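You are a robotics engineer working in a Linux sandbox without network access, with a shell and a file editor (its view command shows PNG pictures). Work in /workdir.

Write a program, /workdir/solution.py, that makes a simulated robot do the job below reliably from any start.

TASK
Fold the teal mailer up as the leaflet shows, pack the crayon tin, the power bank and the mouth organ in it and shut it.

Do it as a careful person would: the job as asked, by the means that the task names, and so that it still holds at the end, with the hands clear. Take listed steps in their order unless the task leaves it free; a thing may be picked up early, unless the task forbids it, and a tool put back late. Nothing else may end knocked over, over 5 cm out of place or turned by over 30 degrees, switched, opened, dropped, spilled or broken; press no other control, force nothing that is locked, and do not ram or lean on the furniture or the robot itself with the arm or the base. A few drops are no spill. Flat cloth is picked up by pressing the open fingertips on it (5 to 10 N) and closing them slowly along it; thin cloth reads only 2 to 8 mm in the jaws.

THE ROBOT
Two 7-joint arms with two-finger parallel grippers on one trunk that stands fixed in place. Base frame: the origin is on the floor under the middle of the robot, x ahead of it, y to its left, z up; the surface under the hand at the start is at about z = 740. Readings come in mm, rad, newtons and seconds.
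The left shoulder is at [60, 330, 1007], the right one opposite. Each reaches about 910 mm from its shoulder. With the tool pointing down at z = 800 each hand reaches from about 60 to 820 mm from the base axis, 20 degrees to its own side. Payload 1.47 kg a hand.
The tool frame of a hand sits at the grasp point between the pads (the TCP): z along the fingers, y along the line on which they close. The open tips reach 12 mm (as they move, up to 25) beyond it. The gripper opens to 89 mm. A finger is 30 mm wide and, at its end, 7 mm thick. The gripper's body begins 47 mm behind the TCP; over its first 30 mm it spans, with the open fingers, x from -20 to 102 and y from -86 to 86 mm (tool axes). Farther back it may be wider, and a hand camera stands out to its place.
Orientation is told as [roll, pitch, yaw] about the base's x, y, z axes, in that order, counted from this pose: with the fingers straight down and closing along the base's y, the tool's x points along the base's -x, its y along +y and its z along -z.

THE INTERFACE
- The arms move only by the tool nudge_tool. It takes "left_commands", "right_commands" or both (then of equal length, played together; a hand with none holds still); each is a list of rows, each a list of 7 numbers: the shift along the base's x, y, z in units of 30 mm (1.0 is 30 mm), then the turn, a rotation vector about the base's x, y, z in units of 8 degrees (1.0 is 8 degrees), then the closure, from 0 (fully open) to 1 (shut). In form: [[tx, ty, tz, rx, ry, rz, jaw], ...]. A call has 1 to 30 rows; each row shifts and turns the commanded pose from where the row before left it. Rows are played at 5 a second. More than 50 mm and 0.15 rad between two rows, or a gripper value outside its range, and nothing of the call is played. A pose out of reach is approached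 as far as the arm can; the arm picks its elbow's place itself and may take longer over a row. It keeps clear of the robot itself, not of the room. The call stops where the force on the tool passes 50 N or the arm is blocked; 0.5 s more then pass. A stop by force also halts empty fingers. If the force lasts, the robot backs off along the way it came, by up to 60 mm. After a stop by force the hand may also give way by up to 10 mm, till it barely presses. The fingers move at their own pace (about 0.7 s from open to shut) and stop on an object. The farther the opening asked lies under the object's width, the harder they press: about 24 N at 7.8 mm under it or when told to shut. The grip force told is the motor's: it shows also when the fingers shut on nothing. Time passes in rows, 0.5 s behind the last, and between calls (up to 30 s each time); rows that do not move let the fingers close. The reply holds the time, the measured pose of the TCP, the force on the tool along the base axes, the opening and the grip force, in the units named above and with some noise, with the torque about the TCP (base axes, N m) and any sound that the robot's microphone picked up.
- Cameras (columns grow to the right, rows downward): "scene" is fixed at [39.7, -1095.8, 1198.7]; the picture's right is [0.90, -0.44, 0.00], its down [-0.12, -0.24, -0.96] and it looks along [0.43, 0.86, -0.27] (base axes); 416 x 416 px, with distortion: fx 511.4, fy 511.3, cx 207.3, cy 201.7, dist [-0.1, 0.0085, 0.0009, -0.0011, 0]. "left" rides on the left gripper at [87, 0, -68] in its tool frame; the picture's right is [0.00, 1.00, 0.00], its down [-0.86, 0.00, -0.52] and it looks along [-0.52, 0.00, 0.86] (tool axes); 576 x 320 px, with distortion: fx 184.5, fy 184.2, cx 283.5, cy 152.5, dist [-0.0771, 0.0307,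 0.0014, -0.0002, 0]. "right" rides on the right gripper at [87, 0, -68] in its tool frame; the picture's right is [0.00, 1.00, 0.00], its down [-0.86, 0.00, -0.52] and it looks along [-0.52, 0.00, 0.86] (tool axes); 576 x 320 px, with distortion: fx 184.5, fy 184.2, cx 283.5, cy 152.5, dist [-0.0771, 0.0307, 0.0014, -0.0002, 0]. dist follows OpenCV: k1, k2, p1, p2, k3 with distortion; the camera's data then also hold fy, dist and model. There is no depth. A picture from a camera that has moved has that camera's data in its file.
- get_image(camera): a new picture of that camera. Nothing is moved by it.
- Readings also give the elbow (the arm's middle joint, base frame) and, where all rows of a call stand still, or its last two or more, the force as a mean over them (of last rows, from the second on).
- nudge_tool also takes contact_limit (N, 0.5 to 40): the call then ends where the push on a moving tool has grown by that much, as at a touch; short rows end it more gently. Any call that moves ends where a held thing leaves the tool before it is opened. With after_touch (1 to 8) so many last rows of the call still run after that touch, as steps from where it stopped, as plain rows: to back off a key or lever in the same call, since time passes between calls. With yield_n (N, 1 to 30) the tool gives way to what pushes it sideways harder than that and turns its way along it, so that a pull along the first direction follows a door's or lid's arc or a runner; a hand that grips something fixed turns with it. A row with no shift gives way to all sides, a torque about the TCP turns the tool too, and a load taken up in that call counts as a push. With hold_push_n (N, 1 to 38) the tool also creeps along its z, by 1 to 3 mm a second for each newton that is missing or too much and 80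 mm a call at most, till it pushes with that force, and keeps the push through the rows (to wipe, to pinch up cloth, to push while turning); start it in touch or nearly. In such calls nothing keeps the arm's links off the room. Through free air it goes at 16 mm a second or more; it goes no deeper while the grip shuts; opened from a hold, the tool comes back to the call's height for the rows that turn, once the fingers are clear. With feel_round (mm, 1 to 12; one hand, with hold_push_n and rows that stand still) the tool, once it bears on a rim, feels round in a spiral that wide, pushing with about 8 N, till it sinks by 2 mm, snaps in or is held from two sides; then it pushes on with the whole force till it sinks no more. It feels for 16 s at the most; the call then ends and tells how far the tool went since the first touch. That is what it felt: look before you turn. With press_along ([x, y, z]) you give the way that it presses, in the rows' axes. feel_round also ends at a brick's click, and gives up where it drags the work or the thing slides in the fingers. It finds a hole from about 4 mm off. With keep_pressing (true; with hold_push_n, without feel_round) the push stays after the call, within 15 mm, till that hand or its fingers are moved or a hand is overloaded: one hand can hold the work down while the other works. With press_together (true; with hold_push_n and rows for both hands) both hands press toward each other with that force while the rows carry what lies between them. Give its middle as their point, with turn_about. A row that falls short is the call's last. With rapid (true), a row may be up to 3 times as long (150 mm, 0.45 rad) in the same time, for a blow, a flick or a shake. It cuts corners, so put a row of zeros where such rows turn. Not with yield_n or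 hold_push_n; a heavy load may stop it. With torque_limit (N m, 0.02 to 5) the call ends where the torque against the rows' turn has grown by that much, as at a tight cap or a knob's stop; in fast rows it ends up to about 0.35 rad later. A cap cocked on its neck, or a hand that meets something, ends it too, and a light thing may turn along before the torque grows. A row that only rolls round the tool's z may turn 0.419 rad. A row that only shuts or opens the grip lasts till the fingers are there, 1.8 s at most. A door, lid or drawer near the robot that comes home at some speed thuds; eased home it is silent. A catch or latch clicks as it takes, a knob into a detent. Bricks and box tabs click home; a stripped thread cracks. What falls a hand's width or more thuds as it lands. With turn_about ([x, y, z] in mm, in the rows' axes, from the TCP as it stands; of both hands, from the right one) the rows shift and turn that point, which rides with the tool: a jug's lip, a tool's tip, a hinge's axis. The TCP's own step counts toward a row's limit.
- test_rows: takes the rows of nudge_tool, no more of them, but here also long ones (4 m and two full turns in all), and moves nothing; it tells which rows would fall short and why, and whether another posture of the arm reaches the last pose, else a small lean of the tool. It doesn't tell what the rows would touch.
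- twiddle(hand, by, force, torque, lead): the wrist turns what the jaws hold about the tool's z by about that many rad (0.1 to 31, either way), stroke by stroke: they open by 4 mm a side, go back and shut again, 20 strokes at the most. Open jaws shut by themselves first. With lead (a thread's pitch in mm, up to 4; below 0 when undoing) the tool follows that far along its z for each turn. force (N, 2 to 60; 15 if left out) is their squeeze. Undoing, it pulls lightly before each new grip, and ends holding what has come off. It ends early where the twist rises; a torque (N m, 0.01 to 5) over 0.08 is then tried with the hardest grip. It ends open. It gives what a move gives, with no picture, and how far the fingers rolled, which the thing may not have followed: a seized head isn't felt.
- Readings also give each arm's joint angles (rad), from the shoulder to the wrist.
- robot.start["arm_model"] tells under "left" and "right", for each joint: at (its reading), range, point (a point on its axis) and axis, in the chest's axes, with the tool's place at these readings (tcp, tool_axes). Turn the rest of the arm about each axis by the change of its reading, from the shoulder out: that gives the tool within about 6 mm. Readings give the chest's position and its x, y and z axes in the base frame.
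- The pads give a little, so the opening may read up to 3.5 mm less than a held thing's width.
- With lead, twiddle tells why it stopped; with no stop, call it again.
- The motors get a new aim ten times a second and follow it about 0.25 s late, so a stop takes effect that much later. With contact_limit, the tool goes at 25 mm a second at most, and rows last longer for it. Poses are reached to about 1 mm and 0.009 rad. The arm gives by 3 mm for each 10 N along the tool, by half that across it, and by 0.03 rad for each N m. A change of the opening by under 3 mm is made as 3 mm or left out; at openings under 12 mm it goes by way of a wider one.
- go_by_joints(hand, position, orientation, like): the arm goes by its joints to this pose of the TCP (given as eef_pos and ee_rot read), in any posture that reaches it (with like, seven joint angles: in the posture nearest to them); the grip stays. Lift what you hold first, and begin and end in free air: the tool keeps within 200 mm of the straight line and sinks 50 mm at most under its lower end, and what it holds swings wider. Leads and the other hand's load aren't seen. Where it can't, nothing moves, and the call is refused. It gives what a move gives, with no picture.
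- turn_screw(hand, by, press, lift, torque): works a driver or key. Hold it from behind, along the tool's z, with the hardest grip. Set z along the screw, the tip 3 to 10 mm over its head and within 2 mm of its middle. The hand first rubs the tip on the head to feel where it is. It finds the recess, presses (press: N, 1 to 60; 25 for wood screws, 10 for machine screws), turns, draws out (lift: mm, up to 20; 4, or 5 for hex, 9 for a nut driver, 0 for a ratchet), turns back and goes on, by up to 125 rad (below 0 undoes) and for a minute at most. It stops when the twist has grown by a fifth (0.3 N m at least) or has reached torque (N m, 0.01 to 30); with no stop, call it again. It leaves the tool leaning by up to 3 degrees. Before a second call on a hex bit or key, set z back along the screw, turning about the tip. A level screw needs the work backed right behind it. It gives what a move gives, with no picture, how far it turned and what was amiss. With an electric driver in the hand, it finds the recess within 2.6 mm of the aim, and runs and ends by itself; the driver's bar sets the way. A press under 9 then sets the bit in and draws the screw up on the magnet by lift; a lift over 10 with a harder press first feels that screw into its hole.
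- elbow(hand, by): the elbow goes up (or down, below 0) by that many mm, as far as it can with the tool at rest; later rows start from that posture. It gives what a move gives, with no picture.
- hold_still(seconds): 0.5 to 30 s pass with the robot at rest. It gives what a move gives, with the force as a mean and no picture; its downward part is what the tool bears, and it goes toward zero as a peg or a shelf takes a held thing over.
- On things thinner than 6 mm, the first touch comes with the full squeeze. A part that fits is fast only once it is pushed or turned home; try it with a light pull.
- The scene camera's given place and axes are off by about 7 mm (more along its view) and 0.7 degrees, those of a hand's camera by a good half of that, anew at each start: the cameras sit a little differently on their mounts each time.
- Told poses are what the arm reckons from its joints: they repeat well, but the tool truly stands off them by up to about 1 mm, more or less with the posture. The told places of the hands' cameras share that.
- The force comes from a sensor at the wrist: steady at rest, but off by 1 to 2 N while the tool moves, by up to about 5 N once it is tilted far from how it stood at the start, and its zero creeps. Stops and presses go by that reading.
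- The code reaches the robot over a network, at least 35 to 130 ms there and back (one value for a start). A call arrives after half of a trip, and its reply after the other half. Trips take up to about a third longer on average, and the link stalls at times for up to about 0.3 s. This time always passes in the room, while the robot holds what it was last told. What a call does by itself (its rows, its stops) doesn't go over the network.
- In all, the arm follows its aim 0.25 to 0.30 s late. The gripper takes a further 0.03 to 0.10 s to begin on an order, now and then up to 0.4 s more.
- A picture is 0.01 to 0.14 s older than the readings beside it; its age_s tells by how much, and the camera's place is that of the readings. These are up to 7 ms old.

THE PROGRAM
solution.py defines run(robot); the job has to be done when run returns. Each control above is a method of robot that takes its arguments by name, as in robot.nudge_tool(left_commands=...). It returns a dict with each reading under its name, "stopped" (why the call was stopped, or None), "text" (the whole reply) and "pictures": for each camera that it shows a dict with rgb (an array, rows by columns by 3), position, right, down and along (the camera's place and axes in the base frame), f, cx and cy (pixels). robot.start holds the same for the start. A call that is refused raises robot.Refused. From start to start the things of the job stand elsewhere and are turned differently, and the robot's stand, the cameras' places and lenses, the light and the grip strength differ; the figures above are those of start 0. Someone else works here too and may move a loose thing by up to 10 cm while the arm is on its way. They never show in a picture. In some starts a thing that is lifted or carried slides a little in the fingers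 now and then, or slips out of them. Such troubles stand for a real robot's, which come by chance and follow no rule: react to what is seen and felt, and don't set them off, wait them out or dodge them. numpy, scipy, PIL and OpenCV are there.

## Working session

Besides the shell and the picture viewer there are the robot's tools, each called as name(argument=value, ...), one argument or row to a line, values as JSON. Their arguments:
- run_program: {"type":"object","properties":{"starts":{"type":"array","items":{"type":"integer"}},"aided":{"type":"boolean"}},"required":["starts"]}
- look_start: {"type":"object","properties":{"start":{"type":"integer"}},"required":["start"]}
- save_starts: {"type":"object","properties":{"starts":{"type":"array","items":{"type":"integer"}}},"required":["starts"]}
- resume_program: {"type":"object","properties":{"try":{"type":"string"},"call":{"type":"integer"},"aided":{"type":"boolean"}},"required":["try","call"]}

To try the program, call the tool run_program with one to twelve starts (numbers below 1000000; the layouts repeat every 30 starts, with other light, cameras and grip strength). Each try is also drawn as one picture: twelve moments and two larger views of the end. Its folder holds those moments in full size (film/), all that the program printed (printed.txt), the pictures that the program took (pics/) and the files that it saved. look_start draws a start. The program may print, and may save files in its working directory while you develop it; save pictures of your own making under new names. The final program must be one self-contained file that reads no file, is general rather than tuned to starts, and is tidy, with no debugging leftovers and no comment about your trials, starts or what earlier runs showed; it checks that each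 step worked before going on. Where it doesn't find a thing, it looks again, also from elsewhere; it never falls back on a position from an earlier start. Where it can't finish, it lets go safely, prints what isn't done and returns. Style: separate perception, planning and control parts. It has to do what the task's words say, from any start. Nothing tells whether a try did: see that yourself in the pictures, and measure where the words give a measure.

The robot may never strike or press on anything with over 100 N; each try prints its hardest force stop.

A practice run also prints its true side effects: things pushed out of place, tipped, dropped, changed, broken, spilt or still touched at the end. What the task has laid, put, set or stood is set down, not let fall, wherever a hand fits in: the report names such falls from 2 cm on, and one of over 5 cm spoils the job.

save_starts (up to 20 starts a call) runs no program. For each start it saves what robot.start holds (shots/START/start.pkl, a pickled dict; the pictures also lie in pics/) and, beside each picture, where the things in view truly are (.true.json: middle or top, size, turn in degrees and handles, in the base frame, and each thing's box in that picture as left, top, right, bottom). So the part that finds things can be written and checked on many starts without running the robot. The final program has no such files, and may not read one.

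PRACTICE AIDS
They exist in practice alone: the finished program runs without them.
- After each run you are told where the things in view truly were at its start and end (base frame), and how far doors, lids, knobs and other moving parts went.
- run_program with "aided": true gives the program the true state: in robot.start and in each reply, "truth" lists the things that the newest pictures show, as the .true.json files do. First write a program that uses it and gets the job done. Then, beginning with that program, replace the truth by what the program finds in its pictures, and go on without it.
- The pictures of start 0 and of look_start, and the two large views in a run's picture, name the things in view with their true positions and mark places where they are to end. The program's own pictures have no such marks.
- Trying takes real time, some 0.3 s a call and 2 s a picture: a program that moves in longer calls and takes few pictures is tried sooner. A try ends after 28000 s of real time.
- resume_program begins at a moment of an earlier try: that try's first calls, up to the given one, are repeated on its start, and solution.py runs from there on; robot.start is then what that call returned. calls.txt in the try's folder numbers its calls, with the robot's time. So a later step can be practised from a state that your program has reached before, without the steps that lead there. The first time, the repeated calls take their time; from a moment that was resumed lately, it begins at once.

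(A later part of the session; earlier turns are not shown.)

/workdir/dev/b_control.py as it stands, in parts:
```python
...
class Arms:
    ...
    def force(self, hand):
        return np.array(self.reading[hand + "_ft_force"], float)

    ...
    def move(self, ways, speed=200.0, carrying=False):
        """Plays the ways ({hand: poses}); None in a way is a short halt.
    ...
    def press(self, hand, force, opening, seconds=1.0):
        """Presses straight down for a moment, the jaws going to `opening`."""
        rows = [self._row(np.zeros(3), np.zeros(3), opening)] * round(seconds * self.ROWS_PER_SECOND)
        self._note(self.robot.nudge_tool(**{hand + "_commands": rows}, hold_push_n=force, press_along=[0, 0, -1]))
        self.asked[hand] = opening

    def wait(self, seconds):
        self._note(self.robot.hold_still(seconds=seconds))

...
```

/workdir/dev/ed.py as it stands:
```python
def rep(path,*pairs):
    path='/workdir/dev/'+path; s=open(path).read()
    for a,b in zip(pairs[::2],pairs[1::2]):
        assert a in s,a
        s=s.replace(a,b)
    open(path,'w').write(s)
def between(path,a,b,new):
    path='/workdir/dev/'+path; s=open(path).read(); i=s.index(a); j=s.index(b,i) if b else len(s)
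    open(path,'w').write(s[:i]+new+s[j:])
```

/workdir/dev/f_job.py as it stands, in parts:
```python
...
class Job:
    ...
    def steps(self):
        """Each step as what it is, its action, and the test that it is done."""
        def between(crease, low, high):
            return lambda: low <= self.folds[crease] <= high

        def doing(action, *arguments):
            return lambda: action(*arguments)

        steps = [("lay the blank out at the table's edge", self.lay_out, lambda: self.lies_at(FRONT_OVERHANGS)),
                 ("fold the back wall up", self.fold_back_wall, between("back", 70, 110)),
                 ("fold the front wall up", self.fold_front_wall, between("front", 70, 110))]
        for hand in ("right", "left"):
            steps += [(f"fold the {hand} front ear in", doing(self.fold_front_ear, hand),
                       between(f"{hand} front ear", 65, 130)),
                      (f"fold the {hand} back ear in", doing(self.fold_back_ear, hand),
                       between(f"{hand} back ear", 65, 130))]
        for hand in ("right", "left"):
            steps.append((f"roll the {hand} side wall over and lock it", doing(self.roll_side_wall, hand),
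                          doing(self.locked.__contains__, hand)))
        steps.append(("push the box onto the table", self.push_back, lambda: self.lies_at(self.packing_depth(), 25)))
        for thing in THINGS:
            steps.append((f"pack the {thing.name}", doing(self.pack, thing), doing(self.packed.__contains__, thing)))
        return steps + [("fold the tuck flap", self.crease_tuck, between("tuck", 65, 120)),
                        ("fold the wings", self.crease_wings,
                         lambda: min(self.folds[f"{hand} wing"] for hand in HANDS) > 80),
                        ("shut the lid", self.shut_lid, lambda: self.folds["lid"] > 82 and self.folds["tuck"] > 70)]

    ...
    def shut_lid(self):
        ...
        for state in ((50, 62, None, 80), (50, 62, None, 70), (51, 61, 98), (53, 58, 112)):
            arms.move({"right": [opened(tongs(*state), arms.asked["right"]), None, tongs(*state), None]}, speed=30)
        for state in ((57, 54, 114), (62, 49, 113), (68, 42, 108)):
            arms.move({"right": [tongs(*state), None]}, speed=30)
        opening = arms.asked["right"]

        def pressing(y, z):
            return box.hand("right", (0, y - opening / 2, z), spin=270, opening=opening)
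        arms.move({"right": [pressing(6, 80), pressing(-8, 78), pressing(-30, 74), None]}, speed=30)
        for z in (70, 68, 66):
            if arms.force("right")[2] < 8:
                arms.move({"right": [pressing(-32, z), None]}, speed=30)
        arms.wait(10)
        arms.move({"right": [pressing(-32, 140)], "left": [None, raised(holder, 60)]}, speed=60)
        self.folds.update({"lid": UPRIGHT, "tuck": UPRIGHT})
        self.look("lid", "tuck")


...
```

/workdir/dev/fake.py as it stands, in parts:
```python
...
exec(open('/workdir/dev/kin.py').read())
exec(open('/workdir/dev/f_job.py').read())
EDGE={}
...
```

```bash
cd /workdir
python3 - <<'E'
exec(open('/workdir/dev/ed.py').read())
rep('f_job.py','''pressing(-30, 74), None]}, speed=30)
        for z in (70, 68, 66):
            if arms.force("right")[2] < 8:
                arms.move({"right": [pressing(-32, z), None]}, speed=30)
        arms.wait(10)
''','''pressing(-30, 74), pressing(-32, 70), None]}, speed=30)
        arms.press("right", 8, opening, seconds=3)
        arms.wait(8)
''','self.folds["lid"] > 82','self.folds["lid"] > 85')
E
./mk dev/stub.py
```

```text
(no output)
```

run_program(
  starts=[24,14,0,1,2,4,5,6],
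  aided=true,
)

```text
start 24: the program ran to its end; ended at 920 s after 389 calls; force stops 0; side effects: none; picture: runs/039_start24/film.png
truly, at the start (base frame, mm): teal mailer middle [583.0, 202.0, 741.0], turned -169.0 degrees; crayon tin middle [655.0, -151.0, 748.0], turned 100.0 degrees; teal mailer inside top [584.0, 198.0, 743.0], turned -169.0 degrees; power bank middle [474.0, -118.0, 748.0], turned -47.0 degrees; mouth organ middle [573.0, 419.0, 749.0], turned -88.0 degrees; teal mailer right lid wing middle [512.0, 9.0, 741.0], turned to 0.0 degrees (shut 90.0, open 0.0); teal mailer right back ear middle [486.0, 94.0, 741.0], turned to 0.0 degrees (shut 90.0, open 0.0); teal mailer tuck flap middle [632.0, -54.0, 741.0], turned to -0.0 degrees (shut 90.0, open 0.0); teal mailer lid middle [616.0, 29.0, 741.0], turned to -0.0 degrees (shut 90.0, open 0.0); teal mailer right front ear middle [454.0, 267.0, 741.0], turned to -0.0 degrees (shut 90.0, open 0.0); teal mailer front wall middle [566.0, 289.0, 741.0], turned to 0.0 degrees (shut 90.0, open 0.0); teal mailer back wall middle [600.0, 114.0, 741.0], turned to -0.0 degrees (shut 90.0, open 0.0); teal mailer right wall top middle [424.0, 172.0, 741.0], turned to 0.0 degrees (shut 90.0, open 0.0); teal mailer right inner wall middle [389.0, 165.0, 741.0], turned to 0.0 degrees (shut 90.0, open 0.0); teal mailer right outer wall middle [459.0, 178.0, 741.0], turned to -0.0 degrees (shut 90.0, open 0.0); teal mailer left front ear middle [680.0, 310.0, 741.0], turned to -0.0 degrees (shut 90.0, open 0.0)
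truly, at the end (base frame, mm): teal mailer right wall top middle [481.0, -82.0, 806.0], turned to 92.9 degrees (shut 90.0, open 0.0); teal mailer left wall top middle [480.0, 98.0, 806.0], turned to 93.8 degrees (shut 90.0, open 0.0); teal mailer right lid wing middle [482.0, -73.0, 780.0], turned to 93.0 degrees (shut 90.0, open 0.0); teal mailer left lid wing middle [481.0, 88.0, 780.0], turned to 95.7 degrees (shut 90.0, open 0.0); teal mailer right outer wall middle [481.0, -85.0, 774.0], turned to 89.6 degrees (shut 90.0, open 0.0); teal mailer right inner wall middle [481.0, -78.0, 774.0], turned to 86.4 degrees (shut 90.0, open 0.0); teal mailer left outer wall middle [480.0, 102.0, 774.0], turned to 89.6 degrees (shut 90.0, open 0.0); teal mailer left inner wall middle [480.0, 94.0, 774.0], turned to 85.6 degrees (shut 90.0, open 0.0); teal mailer lid middle [481.0, 8.0, 804.0], turned to 91.2 degrees (shut 90.0, open 0.0); teal mailer back wall middle [537.0, 8.0, 774.0], turned to 91.2 degrees (shut 90.0, open 0.0); teal mailer front wall middle [424.0, 8.0, 774.0], turned to 89.2 degrees (shut 90.0, open 0.0)
truly, parts that move: teal mailer right lid wing turns from 90 (shut) to 0 (open) degrees: 0 at the start, -23.5 to 158.7 on the way, 93 at the end; teal mailer right back ear turns from 90 (shut) to 0 (open) degrees: 0 at the start, -70 to 151.3 on the way, 89.5 at the end; teal mailer tuck flap turns from 90 (shut) to 0 (open) degrees: -0 at the start, -0.2 to 141.1 on the way, 88.4 at the end; teal mailer lid turns from 90 (shut) to 0 (open) degrees: -0 at the start, -76.6 to 91.3 on the way, 91.2 at the end; teal mailer right front ear turns from 90 (shut) to 0 (open) degrees: -0 at the start, -42.6 to 151 on the way, 89.5 at the end; teal mailer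 front wall turns from 90 (shut) to 0 (open) degrees: 0 at the start, -6.3 to 150.4 on the way, 89.2 at the end; teal mailer back wall turns from 90 (shut) to 0 (open) degrees: -0 at the start, -1.3 to 158.5 on the way, 91.2 at the end; teal mailer right wall top turns from 90 (shut) to 0 (open) degrees: 0 at the start, 0 to 99.5 on the way, 92.9 at the end

start 14: the program ran to its end; ended at 878 s after 392 calls; force stops 0; side effects: none; picture: runs/039_start14/film.png
truly, at the start (base frame, mm): teal mailer middle [439.0, 1.0, 741.0], turned -110.0 degrees; crayon tin middle [649.0, -248.0, 748.0], turned -6.0 degrees; teal mailer inside top [443.0, 0.0, 743.0], turned -110.0 degrees; power bank middle [496.0, -311.0, 748.0], turned 132.0 degrees; mouth organ middle [455.0, 364.0, 749.0], turned 91.0 degrees; teal mailer left outer wall middle [483.0, 119.0, 741.0], turned to -0.0 degrees (shut 90.0, open 0.0); teal mailer left front ear middle [397.0, 139.0, 741.0], turned to -0.0 degrees (shut 90.0, open 0.0); teal mailer left wall top middle [495.0, 153.0, 741.0], turned to 0.0 degrees (shut 90.0, open 0.0); teal mailer left inner wall middle [507.0, 186.0, 741.0], turned to 0.0 degrees (shut 90.0, open 0.0); teal mailer left back ear middle [561.0, 79.0, 741.0], turned to 0.0 degrees (shut 90.0, open 0.0); teal mailer front wall middle [356.0, 32.0, 741.0], turned to 0.0 degrees (shut 90.0, open 0.0); teal mailer back wall middle [523.0, -30.0, 741.0], turned to -0.0 degrees (shut 90.0, open 0.0); teal mailer left lid wing middle [641.0, 39.0, 741.0], turned to 0.0 degrees (shut 90.0, open 0.0); teal mailer right wall top middle [383.0, -151.0, 741.0], turned to 0.0 degrees (shut 90.0, open 0.0); teal mailer right inner wall middle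 [371.0, -184.0, 741.0], turned to 0.0 degrees (shut 90.0, open 0.0); teal mailer right back ear middle [481.0, -137.0, 741.0], turned to 0.0 degrees (shut 90.0, open 0.0)
truly, at the end (base frame, mm): teal mailer right wall top middle [482.0, -95.0, 806.0], turned to 92.9 degrees (shut 90.0, open 0.0); teal mailer left wall top middle [479.0, 85.0, 806.0], turned to 93.1 degrees (shut 90.0, open 0.0); teal mailer right lid wing middle [483.0, -85.0, 780.0], turned to 95.4 degrees (shut 90.0, open 0.0); teal mailer left lid wing middle [480.0, 75.0, 780.0], turned to 94.8 degrees (shut 90.0, open 0.0); teal mailer right outer wall middle [482.0, -99.0, 774.0], turned to 89.6 degrees (shut 90.0, open 0.0); teal mailer left outer wall middle [479.0, 88.0, 774.0], turned to 89.6 degrees (shut 90.0, open 0.0); teal mailer right inner wall middle [482.0, -92.0, 774.0], turned to 86.4 degrees (shut 90.0, open 0.0); teal mailer left inner wall middle [479.0, 81.0, 774.0], turned to 86.3 degrees (shut 90.0, open 0.0); teal mailer lid middle [481.0, -5.0, 804.0], turned to 91.1 degrees (shut 90.0, open 0.0); teal mailer back wall middle [536.0, -4.0, 774.0], turned to 91.2 degrees (shut 90.0, open 0.0); teal mailer front wall middle [424.0, -6.0, 774.0], turned to 89.2 degrees (shut 90.0, open 0.0); leaflet middle [901.0, -43.0, 873.0], turned -91.0 degrees
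truly, parts that move: teal mailer left outer wall turns from 90 (shut) to 0 (open) degrees: -0 at the start, -0 to 90.4 on the way, 89.6 at the end; teal mailer left front ear turns from 90 (shut) to 0 (open) degrees: -0 at the start, -51.4 to 150.5 on the way, 89.5 at the end; teal mailer left wall top turns from 90 (shut) to 0 (open) degrees: 0 at the start, 0 to 99 on the way, 93.1 at the end; teal mailer left inner wall turns from 90 (shut) to 0 (open) degrees: 0 at the start, 0 to 110.3 on the way, 86.3 at the end; teal mailer left back ear turns from 90 (shut) to 0 (open) degrees: 0 at the start, -72.5 to 151.3 on the way, 89.5 at the end; teal mailer front wall turns from 90 (shut) to 0 (open) degrees: 0 at the start, -6.4 to 152.8 on the way, 89.2 at the end; teal mailer back wall turns from 90 (shut) to 0 (open) degrees: -0 at the start, -1.2 to 159.2 on the way, 91.2 at the end; teal mailer left lid wing turns from 90 (shut) to 0 (open) degrees: 0 at the start, -0.2 to 158.6 on the way, 94.8 at the end

start 0: the program ran to its end; ended at 565 s after 261 calls; force stops 0; side effects: none; picture: runs/039_start0/film.png
truly, at the start (base frame, mm): teal mailer middle [599.0, 22.0, 741.0], turned -152.0 degrees; crayon tin middle [447.0, -236.0, 748.0], turned 126.0 degrees; teal mailer inside top [601.0, 18.0, 743.0], turned -152.0 degrees; power bank middle [559.0, -299.0, 748.0], turned 149.0 degrees; mouth organ middle [431.0, 405.0, 749.0], turned -43.0 degrees; teal mailer front wall middle [558.0, 100.0, 741.0], turned to 0.0 degrees (shut 90.0, open 0.0); teal mailer right front ear middle [457.0, 46.0, 741.0], turned to -0.0 degrees (shut 90.0, open 0.0); teal mailer left front ear middle [660.0, 153.0, 741.0], turned to -0.0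 degrees (shut 90.0, open 0.0); teal mailer right inner wall middle [425.0, -70.0, 741.0], turned to 0.0 degrees (shut 90.0, open 0.0); teal mailer right wall top middle [456.0, -53.0, 741.0], turned to 0.0 degrees (shut 90.0, open 0.0); teal mailer right outer wall middle [488.0, -37.0, 741.0], turned to -0.0 degrees (shut 90.0, open 0.0); teal mailer right back ear middle [538.0, -109.0, 741.0], turned to 0.0 degrees (shut 90.0, open 0.0); teal mailer left outer wall middle [711.0, 80.0, 741.0], turned to -0.0 degrees (shut 90.0, open 0.0); teal mailer right lid wing middle [587.0, -184.0, 741.0], turned to 0.0 degrees (shut 90.0, open 0.0); teal mailer left wall top middle [743.0, 97.0, 741.0], turned to 0.0 degrees (shut 90.0, open 0.0); teal mailer left inner wall middle [774.0, 113.0, 741.0], turned to 0.0 degrees (shut 90.0, open 0.0)
truly, at the end (base frame, mm): teal mailer middle [309.0, -96.0, 787.0], turned -102.0 degrees; crayon tin middle [449.0, -410.0, 748.0], turned 125.0 degrees; teal mailer inside top [313.0, -97.0, 785.0], turned -102.0 degrees; power bank middle [586.0, -410.0, 748.0], turned 149.0 degrees; mouth organ middle [431.0, 405.0, 749.0], turned -43.0 degrees; teal mailer tuck flap middle [530.0, -141.0, 747.0], turned to 1.3 degrees (shut 90.0, open 0.0); teal mailer lid middle [450.0, -125.0, 763.0], turned to -41.0 degrees (shut 90.0, open 0.0); teal mailer right inner wall middle [347.0, -215.0, 829.0], turned to 71.5 degrees (shut 90.0, open 0.0); teal mailer right lid wing middle [429.0, -229.0, 762.0], turned to 0.7 degrees (shut 90.0, open 0.0); teal mailer right wall top middle [325.0, -238.0, 817.0], turned to 25.5 degrees (shut 90.0, open 0.0); teal mailer left inner wall middle [359.0, 94.0, 796.0], turned to 0.9 degrees (shut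 90.0, open 0.0); teal mailer left lid wing middle [471.0, -21.0, 763.0], turned to -0.0 degrees (shut 90.0, open 0.0); teal mailer right front ear middle [298.0, -187.0, 831.0], turned to 88.9 degrees (shut 90.0, open 0.0); teal mailer front wall middle [302.0, -95.0, 852.0], turned to 88.7 degrees (shut 90.0, open 0.0); teal mailer right back ear middle [338.0, -195.0, 778.0], turned to 87.9 degrees (shut 90.0, open 0.0); teal mailer back wall middle [370.0, -108.0, 757.0], turned to 84.1 degrees (shut 90.0, open 0.0)
truly, parts that move: teal mailer front wall turns from 90 (shut) to 0 (open) degrees: 0 at the start, -6 to 152.1 on the way, 88.7 at the end; teal mailer right front ear turns from 90 (shut) to 0 (open) degrees: -0 at the start, -48.9 to 150.4 on the way, 88.9 at the end; teal mailer left front ear turns from 90 (shut) to 0 (open) degrees: -0 at the start, -48.9 to 151.9 on the way, 72.9 at the end; teal mailer right inner wall turns from 90 (shut) to 0 (open) degrees: 0 at the start, 0 to 122.4 on the way, 71.5 at the end; teal mailer right wall top turns from 90 (shut) to 0 (open) degrees: 0 at the start, -1.9 to 99.4 on the way, 25.5 at the end; teal mailer right outer wall turns from 90 (shut) to 0 (open) degrees: -0 at the start, -0 to 90.4 on the way, 50.9 at the end; teal mailer right back ear turns from 90 (shut) to 0 (open) degrees: 0 at the start, -75.3 to 152.7 on the way, 87.9 at the end; teal mailer left outer wall turns from 90 (shut) to 0 (open) degrees: -0 at the start, -0 to 23.1 on the way, 6.7 at the end
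Stopped: the mailer was not found again. Not done: roll the right side wall over and lock it; roll the left side wall over and lock it; push the box onto the table; pack the crayon tin; pack the power bank; pack the mouth organ; fold the tuck flap; fold the wings; shut the lid.

start 1: the program ran to its end; ended at 607 s after 268 calls; force stops 0; side effects: none; picture: runs/039_start1/film.png
truly, at the start (base frame, mm): teal mailer middle [479.0, 129.0, 741.0], turned -97.0 degrees; crayon tin middle [709.0, -127.0, 748.0], turned 65.0 degrees; teal mailer inside top [483.0, 129.0, 743.0], turned -97.0 degrees; power bank middle [460.0, -234.0, 748.0], turned -20.0 degrees; mouth organ middle [650.0, 516.0, 749.0], turned -149.0 degrees; teal mailer left inner wall middle [503.0, 325.0, 741.0], turned to 0.0 degrees (shut 90.0, open 0.0); teal mailer left wall top middle [499.0, 290.0, 741.0], turned to 0.0 degrees (shut 90.0, open 0.0); teal mailer right inner wall middle [455.0, -66.0, 741.0], turned to 0.0 degrees (shut 90.0, open 0.0); teal mailer left outer wall middle [494.0, 254.0, 741.0], turned to -0.0 degrees (shut 90.0, open 0.0); teal mailer right wall top middle [460.0, -31.0, 741.0], turned to 0.0 degrees (shut 90.0, open 0.0); teal mailer left front ear middle [406.0, 254.0, 741.0], turned to -0.0 degrees (shut 90.0, open 0.0); teal mailer right outer wall middle [464.0, 4.0, 741.0], turned to -0.0 degrees (shut 90.0, open 0.0); teal mailer right back ear middle [552.0, 5.0, 741.0], turned to 0.0 degrees (shut 90.0, open 0.0); teal mailer left back ear middle [580.0, 233.0, 741.0], turned to 0.0 degrees (shut 90.0, open 0.0); teal mailer right lid wing middle [642.0, 3.0, 741.0], turned to 0.0 degrees (shut 90.0, open 0.0);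 teal mailer right front ear middle [378.0, 26.0, 741.0], turned to -0.0 degrees (shut 90.0, open 0.0)
truly, at the end (base frame, mm): teal mailer middle [317.0, -58.0, 789.0], turned -101.0 degrees; crayon tin middle [665.0, -410.0, 748.0], turned 64.0 degrees; teal mailer inside top [320.0, -59.0, 786.0], turned -101.0 degrees; power bank middle [468.0, -411.0, 748.0], turned -20.0 degrees; mouth organ middle [650.0, 516.0, 749.0], turned -149.0 degrees; teal mailer right inner wall middle [357.0, -177.0, 828.0], turned to 73.5 degrees (shut 90.0, open 0.0); teal mailer right lid wing middle [436.0, -189.0, 761.0], turned to 0.5 degrees (shut 90.0, open 0.0); teal mailer tuck flap middle [537.0, -101.0, 747.0], turned to 1.4 degrees (shut 90.0, open 0.0); teal mailer lid middle [456.0, -85.0, 761.0], turned to -38.6 degrees (shut 90.0, open 0.0); teal mailer left inner wall middle [367.0, 132.0, 797.0], turned to 1.1 degrees (shut 90.0, open 0.0); teal mailer right wall top middle [335.0, -199.0, 817.0], turned to 23.6 degrees (shut 90.0, open 0.0); teal mailer right front ear middle [309.0, -149.0, 833.0], turned to 88.9 degrees (shut 90.0, open 0.0); teal mailer left wall top middle [355.0, 99.0, 794.0], turned to 1.0 degrees (shut 90.0, open 0.0); teal mailer left lid wing middle [477.0, 19.0, 762.0], turned to 0.0 degrees (shut 90.0, open 0.0); teal mailer right back ear middle [344.0, -156.0, 777.0], turned to 88.0 degrees (shut 90.0, open 0.0); teal mailer right outer wall middle [316.0, -174.0, 802.0], turned to 51.2 degrees (shut 90.0, open 0.0)
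truly, parts that move: teal mailer left inner wall turns from 90 (shut) to 0 (open) degrees: 0 at the start, 0 to 1.1 on the way, 1.1 at the end; teal mailer left wall top turns from 90 (shut) to 0 (open) degrees: 0 at the start, 0 to 1 on the way, 1 at the end; teal mailer right inner wall turns from 90 (shut) to 0 (open) degrees: 0 at the start, 0 to 122.9 on the way, 73.5 at the end; teal mailer left outer wall turns from 90 (shut) to 0 (open) degrees: -0 at the start, -0 to 23.2 on the way, 7.3 at the end; teal mailer right wall top turns from 90 (shut) to 0 (open) degrees: 0 at the start, -3.5 to 99.3 on the way, 23.6 at the end; teal mailer left front ear turns from 90 (shut) to 0 (open) degrees: -0 at the start, -45.2 to 149.3 on the way, 71.9 at the end; teal mailer right outer wall turns from 90 (shut) to 0 (open) degrees: -0 at the start, -0 to 90.5 on the way, 51.2 at the end; teal mailer right back ear turns from 90 (shut) to 0 (open) degrees: 0 at the start, -72.4 to 153.4 on the way, 88 at the end
Stopped: the mailer was not found again. Not done: roll the right side wall over and lock it; roll the left side wall over and lock it; push the box onto the table; pack the crayon tin; pack the power bank; pack the mouth organ; fold the tuck flap; fold the wings; shut the lid.

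start 2: the program ran to its end; ended at 118 s after 63 calls; force stops 0; side effects: none; picture: runs/039_start2/film.png
truly, at the start (base frame, mm): teal mailer middle [640.0, -35.0, 741.0], turned 111.0 degrees; crayon tin middle [538.0, -392.0, 748.0], turned 100.0 degrees; teal mailer inside top [636.0, -36.0, 743.0], turned 111.0 degrees; power bank middle [680.0, -411.0, 748.0], turned 155.0 degrees; mouth organ middle [484.0, 223.0, 749.0], turned -56.0 degrees; teal mailer right back ear middle [516.0, 40.0, 741.0], turned to 0.0 degrees (shut 90.0, open 0.0); teal mailer right wall top middle [580.0, 116.0, 741.0], turned to 0.0 degrees (shut 90.0, open 0.0); teal mailer right inner wall middle [568.0, 148.0, 741.0], turned to 0.0 degrees (shut 90.0, open 0.0); teal mailer right outer wall middle [594.0, 82.0, 741.0], turned to -0.0 degrees (shut 90.0, open 0.0); teal mailer right lid wing middle [436.0, -1.0, 741.0], turned to 0.0 degrees (shut 90.0, open 0.0); teal mailer left lid wing middle [514.0, -198.0, 741.0], turned to 0.0 degrees (shut 90.0, open 0.0); teal mailer tuck flap middle [397.0, -130.0, 741.0], turned to -0.0 degrees (shut 90.0, open 0.0); teal mailer back wall middle [557.0, -68.0, 741.0], turned to -0.0 degrees (shut 90.0, open 0.0); teal mailer lid middle [475.0, -100.0, 741.0], turned to -0.0 degrees (shut 90.0, open 0.0); teal mailer right front ear middle [679.0, 104.0, 741.0], turned to -0.0 degrees (shut 90.0, open 0.0); teal mailer left back ear middle [600.0, -174.0, 741.0], turned to 0.0 degrees (shut 90.0, open 0.0)
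truly, at the end (base frame, mm): teal mailer middle [520.0, 78.0, 741.0], turned -148.0 degrees; crayon tin middle [538.0, -392.0, 748.0], turned 100.0 degrees; teal mailer inside top [522.0, 74.0, 743.0], turned -148.0 degrees; power bank middle [680.0, -411.0, 748.0], turned 155.0 degrees; mouth organ middle [479.0, 410.0, 749.0], turned -55.0 degrees; teal mailer left front ear middle [572.0, 213.0, 742.0], turned to 0.0 degrees (shut 90.0, open 0.0); teal mailer right lid wing middle [522.0, -128.0, 742.0], turned to 0.0 degrees (shut 90.0, open 0.0); teal mailer left outer wall middle [628.0, 144.0, 742.0], turned to 0.0 degrees (shut 90.0, open 0.0); teal mailer front wall middle [474.0, 153.0, 742.0], turned to 0.0 degrees (shut 90.0, open 0.0); teal mailer left wall top middle [658.0, 163.0, 742.0], turned to 0.0 degrees (shut 90.0, open 0.0); teal mailer tuck flap middle [656.0, -144.0, 742.0], turned to -0.1 degrees (shut 90.0, open 0.0); teal mailer left inner wall middle [688.0, 181.0, 742.0], turned to 0.0 degrees (shut 90.0, open 0.0); teal mailer lid middle [613.0, -73.0, 742.0], turned to 0.0 degrees (shut 90.0, open 0.0); teal mailer left back ear middle [664.0, 63.0, 742.0], turned to 0.0 degrees (shut 90.0, open 0.0); teal mailer right back ear middle [468.0, -57.0, 742.0], turned to 0.0 degrees (shut 90.0, open 0.0); teal mailer back wall middle [567.0, 2.0, 741.0], turned to 0.0 degrees (shut 90.0, open 0.0)
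truly, parts that move: teal mailer right back ear turns from 90 (shut) to 0 (open) degrees: 0 at the start, 0 to 0 on the way, 0 at the end; teal mailer right wall top turns from 90 (shut) to 0 (open) degrees: 0 at the start, -0.1 to 0 on the way, -0.1 at the end; teal mailer right inner wall turns from 90 (shut) to 0 (open) degrees: 0 at the start, -0.1 to 0 on the way, -0.1 at the end; teal mailer right outer wall turns from 90 (shut) to 0 (open) degrees: -0 at the start, -0 to 0.1 on the way, 0 at the end; teal mailer right lid wing turns from 90 (shut) to 0 (open) degrees: 0 at the start, 0 to 0 on the way, 0 at the end; teal mailer left lid wing turns from 90 (shut) to 0 (open) degrees: 0 at the start, 0 to 0 on the way, 0 at the end; teal mailer tuck flap turns from 90 (shut) to 0 (open) degrees: -0 at the start, -0.1 to -0 on the way, -0.1 at the end; teal mailer back wall turns from 90 (shut) to 0 (open) degrees: -0 at the start, -0 to -0 on the way, 0 at the end
Stopped: the mailer was not found again. Not done: lay the blank out at the table's edge; fold the back wall up; fold the front wall up; fold the right front ear in; fold the right back ear in; fold the left front ear in; fold the left back ear in; roll the right side wall over and lock it; roll the left side wall over and lock it; push the box onto the table; pack the crayon tin; pack the power bank; pack the mouth organ; fold the tuck flap; fold the wings; shut the lid.

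start 4: the program ran to its end; ended at 690 s after 304 calls; force stops 0; side effects: none; picture: runs/039_start4/film.png
truly, at the start (base frame, mm): teal mailer middle [621.0, 156.0, 741.0], turned 131.0 degrees; crayon tin middle [519.0, -175.0, 748.0], turned 90.0 degrees; teal mailer inside top [618.0, 154.0, 743.0], turned 131.0 degrees; power bank middle [687.0, -139.0, 748.0], turned -166.0 degrees; mouth organ middle [498.0, 389.0, 749.0], turned 162.0 degrees; teal mailer right inner wall middle [491.0, 304.0, 741.0], turned to 0.0 degrees (shut 90.0, open 0.0); teal mailer right wall top middle [514.0, 278.0, 741.0], turned to 0.0 degrees (shut 90.0, open 0.0); teal mailer right outer wall middle [538.0, 251.0, 741.0], turned to -0.0 degrees (shut 90.0, open 0.0); teal mailer right back ear middle [479.0, 185.0, 741.0], turned to 0.0 degrees (shut 90.0, open 0.0); teal mailer right front ear middle [611.0, 301.0, 741.0], turned to -0.0 degrees (shut 90.0, open 0.0); teal mailer right lid wing middle [418.0, 119.0, 741.0], turned to 0.0 degrees (shut 90.0, open 0.0); teal mailer tuck flap middle [426.0, -16.0, 741.0], turned to -0.0 degrees (shut 90.0, open 0.0); teal mailer left lid wing middle [559.0, -40.0, 741.0], turned to 0.0 degrees (shut 90.0, open 0.0); teal mailer back wall middle [554.0, 97.0, 741.0], turned to -0.0 degrees (shut 90.0, open 0.0); teal mailer lid middle [489.0, 40.0, 741.0], turned to -0.0 degrees (shut 90.0, open 0.0); teal mailer front wall middle [688.0, 215.0, 741.0], turned to 0.0 degrees (shut 90.0, open 0.0)
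truly, at the end (base frame, mm): teal mailer middle [386.0, -428.0, 90.0], turned -147.0 degrees; crayon tin middle [527.0, -410.0, 748.0], turned 89.0 degrees; teal mailer inside top [384.0, -425.0, 90.0], turned -147.0 degrees; power bank middle [669.0, -411.0, 748.0], turned -166.0 degrees; mouth organ middle [498.0, 389.0, 749.0], turned 162.0 degrees
truly, parts that move: teal mailer right inner wall turns from 90 (shut) to 0 (open) degrees: 0 at the start, 0 to 122.5 on the way, 118.2 at the end; teal mailer right wall top turns from 90 (shut) to 0 (open) degrees: 0 at the start, -1.9 to 99.2 on the way, 61.5 at the end; teal mailer right outer wall turns from 90 (shut) to 0 (open) degrees: -0 at the start, -0 to 90.4 on the way, 90.3 at the end; teal mailer right back ear turns from 90 (shut) to 0 (open) degrees: 0 at the start, -73.7 to 150.1 on the way, 89.9 at the end; teal mailer right front ear turns from 90 (shut) to 0 (open) degrees: -0 at the start, -43.9 to 152.1 on the way, 89.9 at the end; teal mailer right lid wing turns from 90 (shut) to 0 (open) degrees: 0 at the start, 0 to 9.1 on the way, 1.2 at the end; teal mailer tuck flap turns from 90 (shut) to 0 (open) degrees: -0 at the start, -0 to -0 on the way, -0 at the end; teal mailer left lid wing turns from 90 (shut) to 0 (open) degrees: 0 at the start, 0 to 0 on the way, 0 at the end
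While trying to lay the blank out at the table's edge: the power bank is not in the fingers
Stopped: the mailer was not found again. Not done: roll the right side wall over and lock it; roll the left side wall over and lock it; push the box onto the table; pack the crayon tin; pack the power bank; pack the mouth organ; fold the tuck flap; fold the wings; shut the lid.

start 5: the program ran to its end; ended at 872 s after 373 calls; force stops 0; side effects: none; picture: runs/039_start5/film.png
truly, at the start (base frame, mm): teal mailer middle [550.0, -43.0, 741.0], turned -135.0 degrees; crayon tin middle [573.0, -383.0, 748.0], turned 143.0 degrees; teal mailer inside top [553.0, -46.0, 743.0], turned -135.0 degrees; power bank middle [755.0, -415.0, 748.0], turned -143.0 degrees; mouth organ middle [526.0, 326.0, 749.0], turned -96.0 degrees; teal mailer right lid wing middle [600.0, -243.0, 741.0], turned to 0.0 degrees (shut 90.0, open 0.0); teal mailer right back ear middle [531.0, -187.0, 741.0], turned to 0.0 degrees (shut 90.0, open 0.0); teal mailer right inner wall middle [411.0, -183.0, 741.0], turned to 0.0 degrees (shut 90.0, open 0.0); teal mailer right wall top middle [436.0, -158.0, 741.0], turned to 0.0 degrees (shut 90.0, open 0.0); teal mailer lid middle [675.0, -168.0, 741.0], turned to -0.0 degrees (shut 90.0, open 0.0); teal mailer tuck flap middle [734.0, -228.0, 741.0], turned to -0.0 degrees (shut 90.0, open 0.0); teal mailer right outer wall middle [461.0, -132.0, 741.0], turned to -0.0 degrees (shut 90.0, open 0.0); teal mailer back wall middle [613.0, -107.0, 741.0], turned to -0.0 degrees (shut 90.0, open 0.0); teal mailer front wall middle [488.0, 19.0, 741.0], turned to 0.0 degrees (shut 90.0, open 0.0); teal mailer right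 front ear middle [407.0, -63.0, 741.0], turned to -0.0 degrees (shut 90.0, open 0.0); teal mailer left front ear middle [570.0, 100.0, 741.0], turned to -0.0 degrees (shut 90.0, open 0.0)
truly, at the end (base frame, mm): teal mailer right wall top middle [480.0, -76.0, 806.0], turned to 92.9 degrees (shut 90.0, open 0.0); teal mailer left wall top middle [482.0, 104.0, 806.0], turned to 92.9 degrees (shut 90.0, open 0.0); teal mailer right lid wing middle [481.0, -65.0, 780.0], turned to 97.4 degrees (shut 90.0, open 0.0); teal mailer left lid wing middle [483.0, 93.0, 780.0], turned to 96.7 degrees (shut 90.0, open 0.0); teal mailer right outer wall middle [480.0, -79.0, 774.0], turned to 89.6 degrees (shut 90.0, open 0.0); teal mailer left outer wall middle [482.0, 108.0, 774.0], turned to 89.6 degrees (shut 90.0, open 0.0); teal mailer right inner wall middle [480.0, -72.0, 774.0], turned to 86.5 degrees (shut 90.0, open 0.0); teal mailer left inner wall middle [482.0, 101.0, 774.0], turned to 86.4 degrees (shut 90.0, open 0.0); teal mailer lid middle [481.0, 14.0, 804.0], turned to 91.1 degrees (shut 90.0, open 0.0); teal mailer back wall middle [537.0, 14.0, 774.0], turned to 91.2 degrees (shut 90.0, open 0.0); teal mailer front wall middle [424.0, 15.0, 774.0], turned to 89.2 degrees (shut 90.0, open 0.0)
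truly, parts that move: teal mailer right lid wing turns from 90 (shut) to 0 (open) degrees: 0 at the start, -24.3 to 162.8 on the way, 97.4 at the end; teal mailer right back ear turns from 90 (shut) to 0 (open) degrees: 0 at the start, -75.4 to 151.4 on the way, 89.5 at the end; teal mailer right inner wall turns from 90 (shut) to 0 (open) degrees: 0 at the start, 0 to 108.7 on the way, 86.5 at the end; teal mailer right wall top turns from 90 (shut) to 0 (open) degrees: 0 at the start, 0 to 99.5 on the way, 92.9 at the end; teal mailer lid turns from 90 (shut) to 0 (open) degrees: -0 at the start, -78.9 to 91.2 on the way, 91.1 at the end; teal mailer tuck flap turns from 90 (shut) to 0 (open) degrees: -0 at the start, -0.1 to 141.5 on the way, 88.5 at the end; teal mailer right outer wall turns from 90 (shut) to 0 (open) degrees: -0 at the start, -0 to 90.4 on the way, 89.6 at the end; teal mailer back wall turns from 90 (shut) to 0 (open) degrees: -0 at the start, -1.7 to 160.2 on the way, 91.2 at the end

start 6: the program ran to its end; ended at 683 s after 308 calls; force stops 0; side effects: none; picture: runs/039_start6/film.png
truly, at the start (base frame, mm): teal mailer middle [588.0, -32.0, 741.0], turned -126.0 degrees; crayon tin middle [549.0, -298.0, 748.0], turned -174.0 degrees; teal mailer inside top [592.0, -35.0, 743.0], turned -126.0 degrees; power bank middle [730.0, -323.0, 748.0], turned -40.0 degrees; mouth organ middle [657.0, 334.0, 749.0], turned 179.0 degrees; teal mailer right inner wall middle [472.0, -191.0, 741.0], turned to 0.0 degrees (shut 90.0, open 0.0); teal mailer right wall top middle [493.0, -163.0, 741.0], turned to 0.0 degrees (shut 90.0, open 0.0); teal mailer right outer wall middle [514.0, -134.0, 741.0], turned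 to -0.0 degrees (shut 90.0, open 0.0); teal mailer right front ear middle [450.0, -73.0, 741.0], turned to -0.0 degrees (shut 90.0, open 0.0); teal mailer right back ear middle [591.0, -177.0, 741.0], turned to 0.0 degrees (shut 90.0, open 0.0); teal mailer left front ear middle [586.0, 112.0, 741.0], turned to -0.0 degrees (shut 90.0, open 0.0); teal mailer front wall middle [517.0, 20.0, 741.0], turned to 0.0 degrees (shut 90.0, open 0.0); teal mailer right lid wing middle [668.0, -222.0, 741.0], turned to 0.0 degrees (shut 90.0, open 0.0); teal mailer back wall middle [660.0, -85.0, 741.0], turned to -0.0 degrees (shut 90.0, open 0.0); teal mailer left outer wall middle [663.0, 69.0, 741.0], turned to -0.0 degrees (shut 90.0, open 0.0); teal mailer left wall top middle [684.0, 98.0, 741.0], turned to 0.0 degrees (shut 90.0, open 0.0)
truly, at the end (base frame, mm): teal mailer middle [485.0, -84.0, 789.0], turned -104.0 degrees; crayon tin middle [549.0, -411.0, 748.0], turned -174.0 degrees; teal mailer inside top [489.0, -85.0, 786.0], turned -104.0 degrees; power bank middle [688.0, -409.0, 748.0], turned -40.0 degrees; mouth organ middle [652.0, 410.0, 749.0], turned 178.0 degrees; teal mailer right wall top middle [516.0, -185.0, 823.0], turned to 93.3 degrees (shut 90.0, open 0.0); teal mailer front wall middle [481.0, -83.0, 854.0], turned to 89.0 degrees (shut 90.0, open 0.0); teal mailer right outer wall middle [489.0, -182.0, 806.0], turned to 89.6 degrees (shut 90.0, open 0.0); teal mailer right inner wall middle [491.0, -175.0, 806.0], turned to 86.0 degrees (shut 90.0, open 0.0); teal mailer left inner wall middle [557.0, 68.0, 810.0], turned to 71.2 degrees (shut 90.0, open 0.0); teal mailer right lid wing middle [596.0, -221.0, 764.0], turned to 0.5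 degrees (shut 90.0, open 0.0); teal mailer left front ear middle [516.0, 21.0, 841.0], turned to 37.7 degrees (shut 90.0, open 0.0); teal mailer left wall top middle [529.0, 71.0, 793.0], turned to 13.1 degrees (shut 90.0, open 0.0); teal mailer lid middle [621.0, -118.0, 764.0], turned to -43.0 degrees (shut 90.0, open 0.0); teal mailer back wall middle [542.0, -98.0, 758.0], turned to 88.4 degrees (shut 90.0, open 0.0); teal mailer left outer wall middle [518.0, 38.0, 791.0], turned to 4.1 degrees (shut 90.0, open 0.0)
truly, parts that move: teal mailer right inner wall turns from 90 (shut) to 0 (open) degrees: 0 at the start, 0 to 109 on the way, 86 at the end; teal mailer right wall top turns from 90 (shut) to 0 (open) degrees: 0 at the start, 0 to 99.2 on the way, 93.3 at the end; teal mailer right outer wall turns from 90 (shut) to 0 (open) degrees: -0 at the start, -0 to 90.4 on the way, 89.6 at the end; teal mailer right front ear turns from 90 (shut) to 0 (open) degrees: -0 at the start, -46.5 to 153.7 on the way, 89.5 at the end; teal mailer right back ear turns from 90 (shut) to 0 (open) degrees: 0 at the start, -71.8 to 151.1 on the way, 89.5 at the end; teal mailer left front ear turns from 90 (shut) to 0 (open) degrees: -0 at the start, -46.5 to 149.3 on the way, 37.7 at the end; teal mailer front wall turns from 90 (shut) to 0 (open) degrees: 0 at the start, -7.2 to 151.5 on the way, 89 at the end; teal mailer right lid wing turns from 90 (shut) to 0 (open) degrees: 0 at the start, 0 to 8.4 on the way, 0.5 at the end
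Stopped: the mailer was not found again. Not done: roll the left side wall over and lock it; push the box onto the table; pack the crayon tin; pack the power bank; pack the mouth organ; fold the tuck flap; fold the wings; shut the lid.
```

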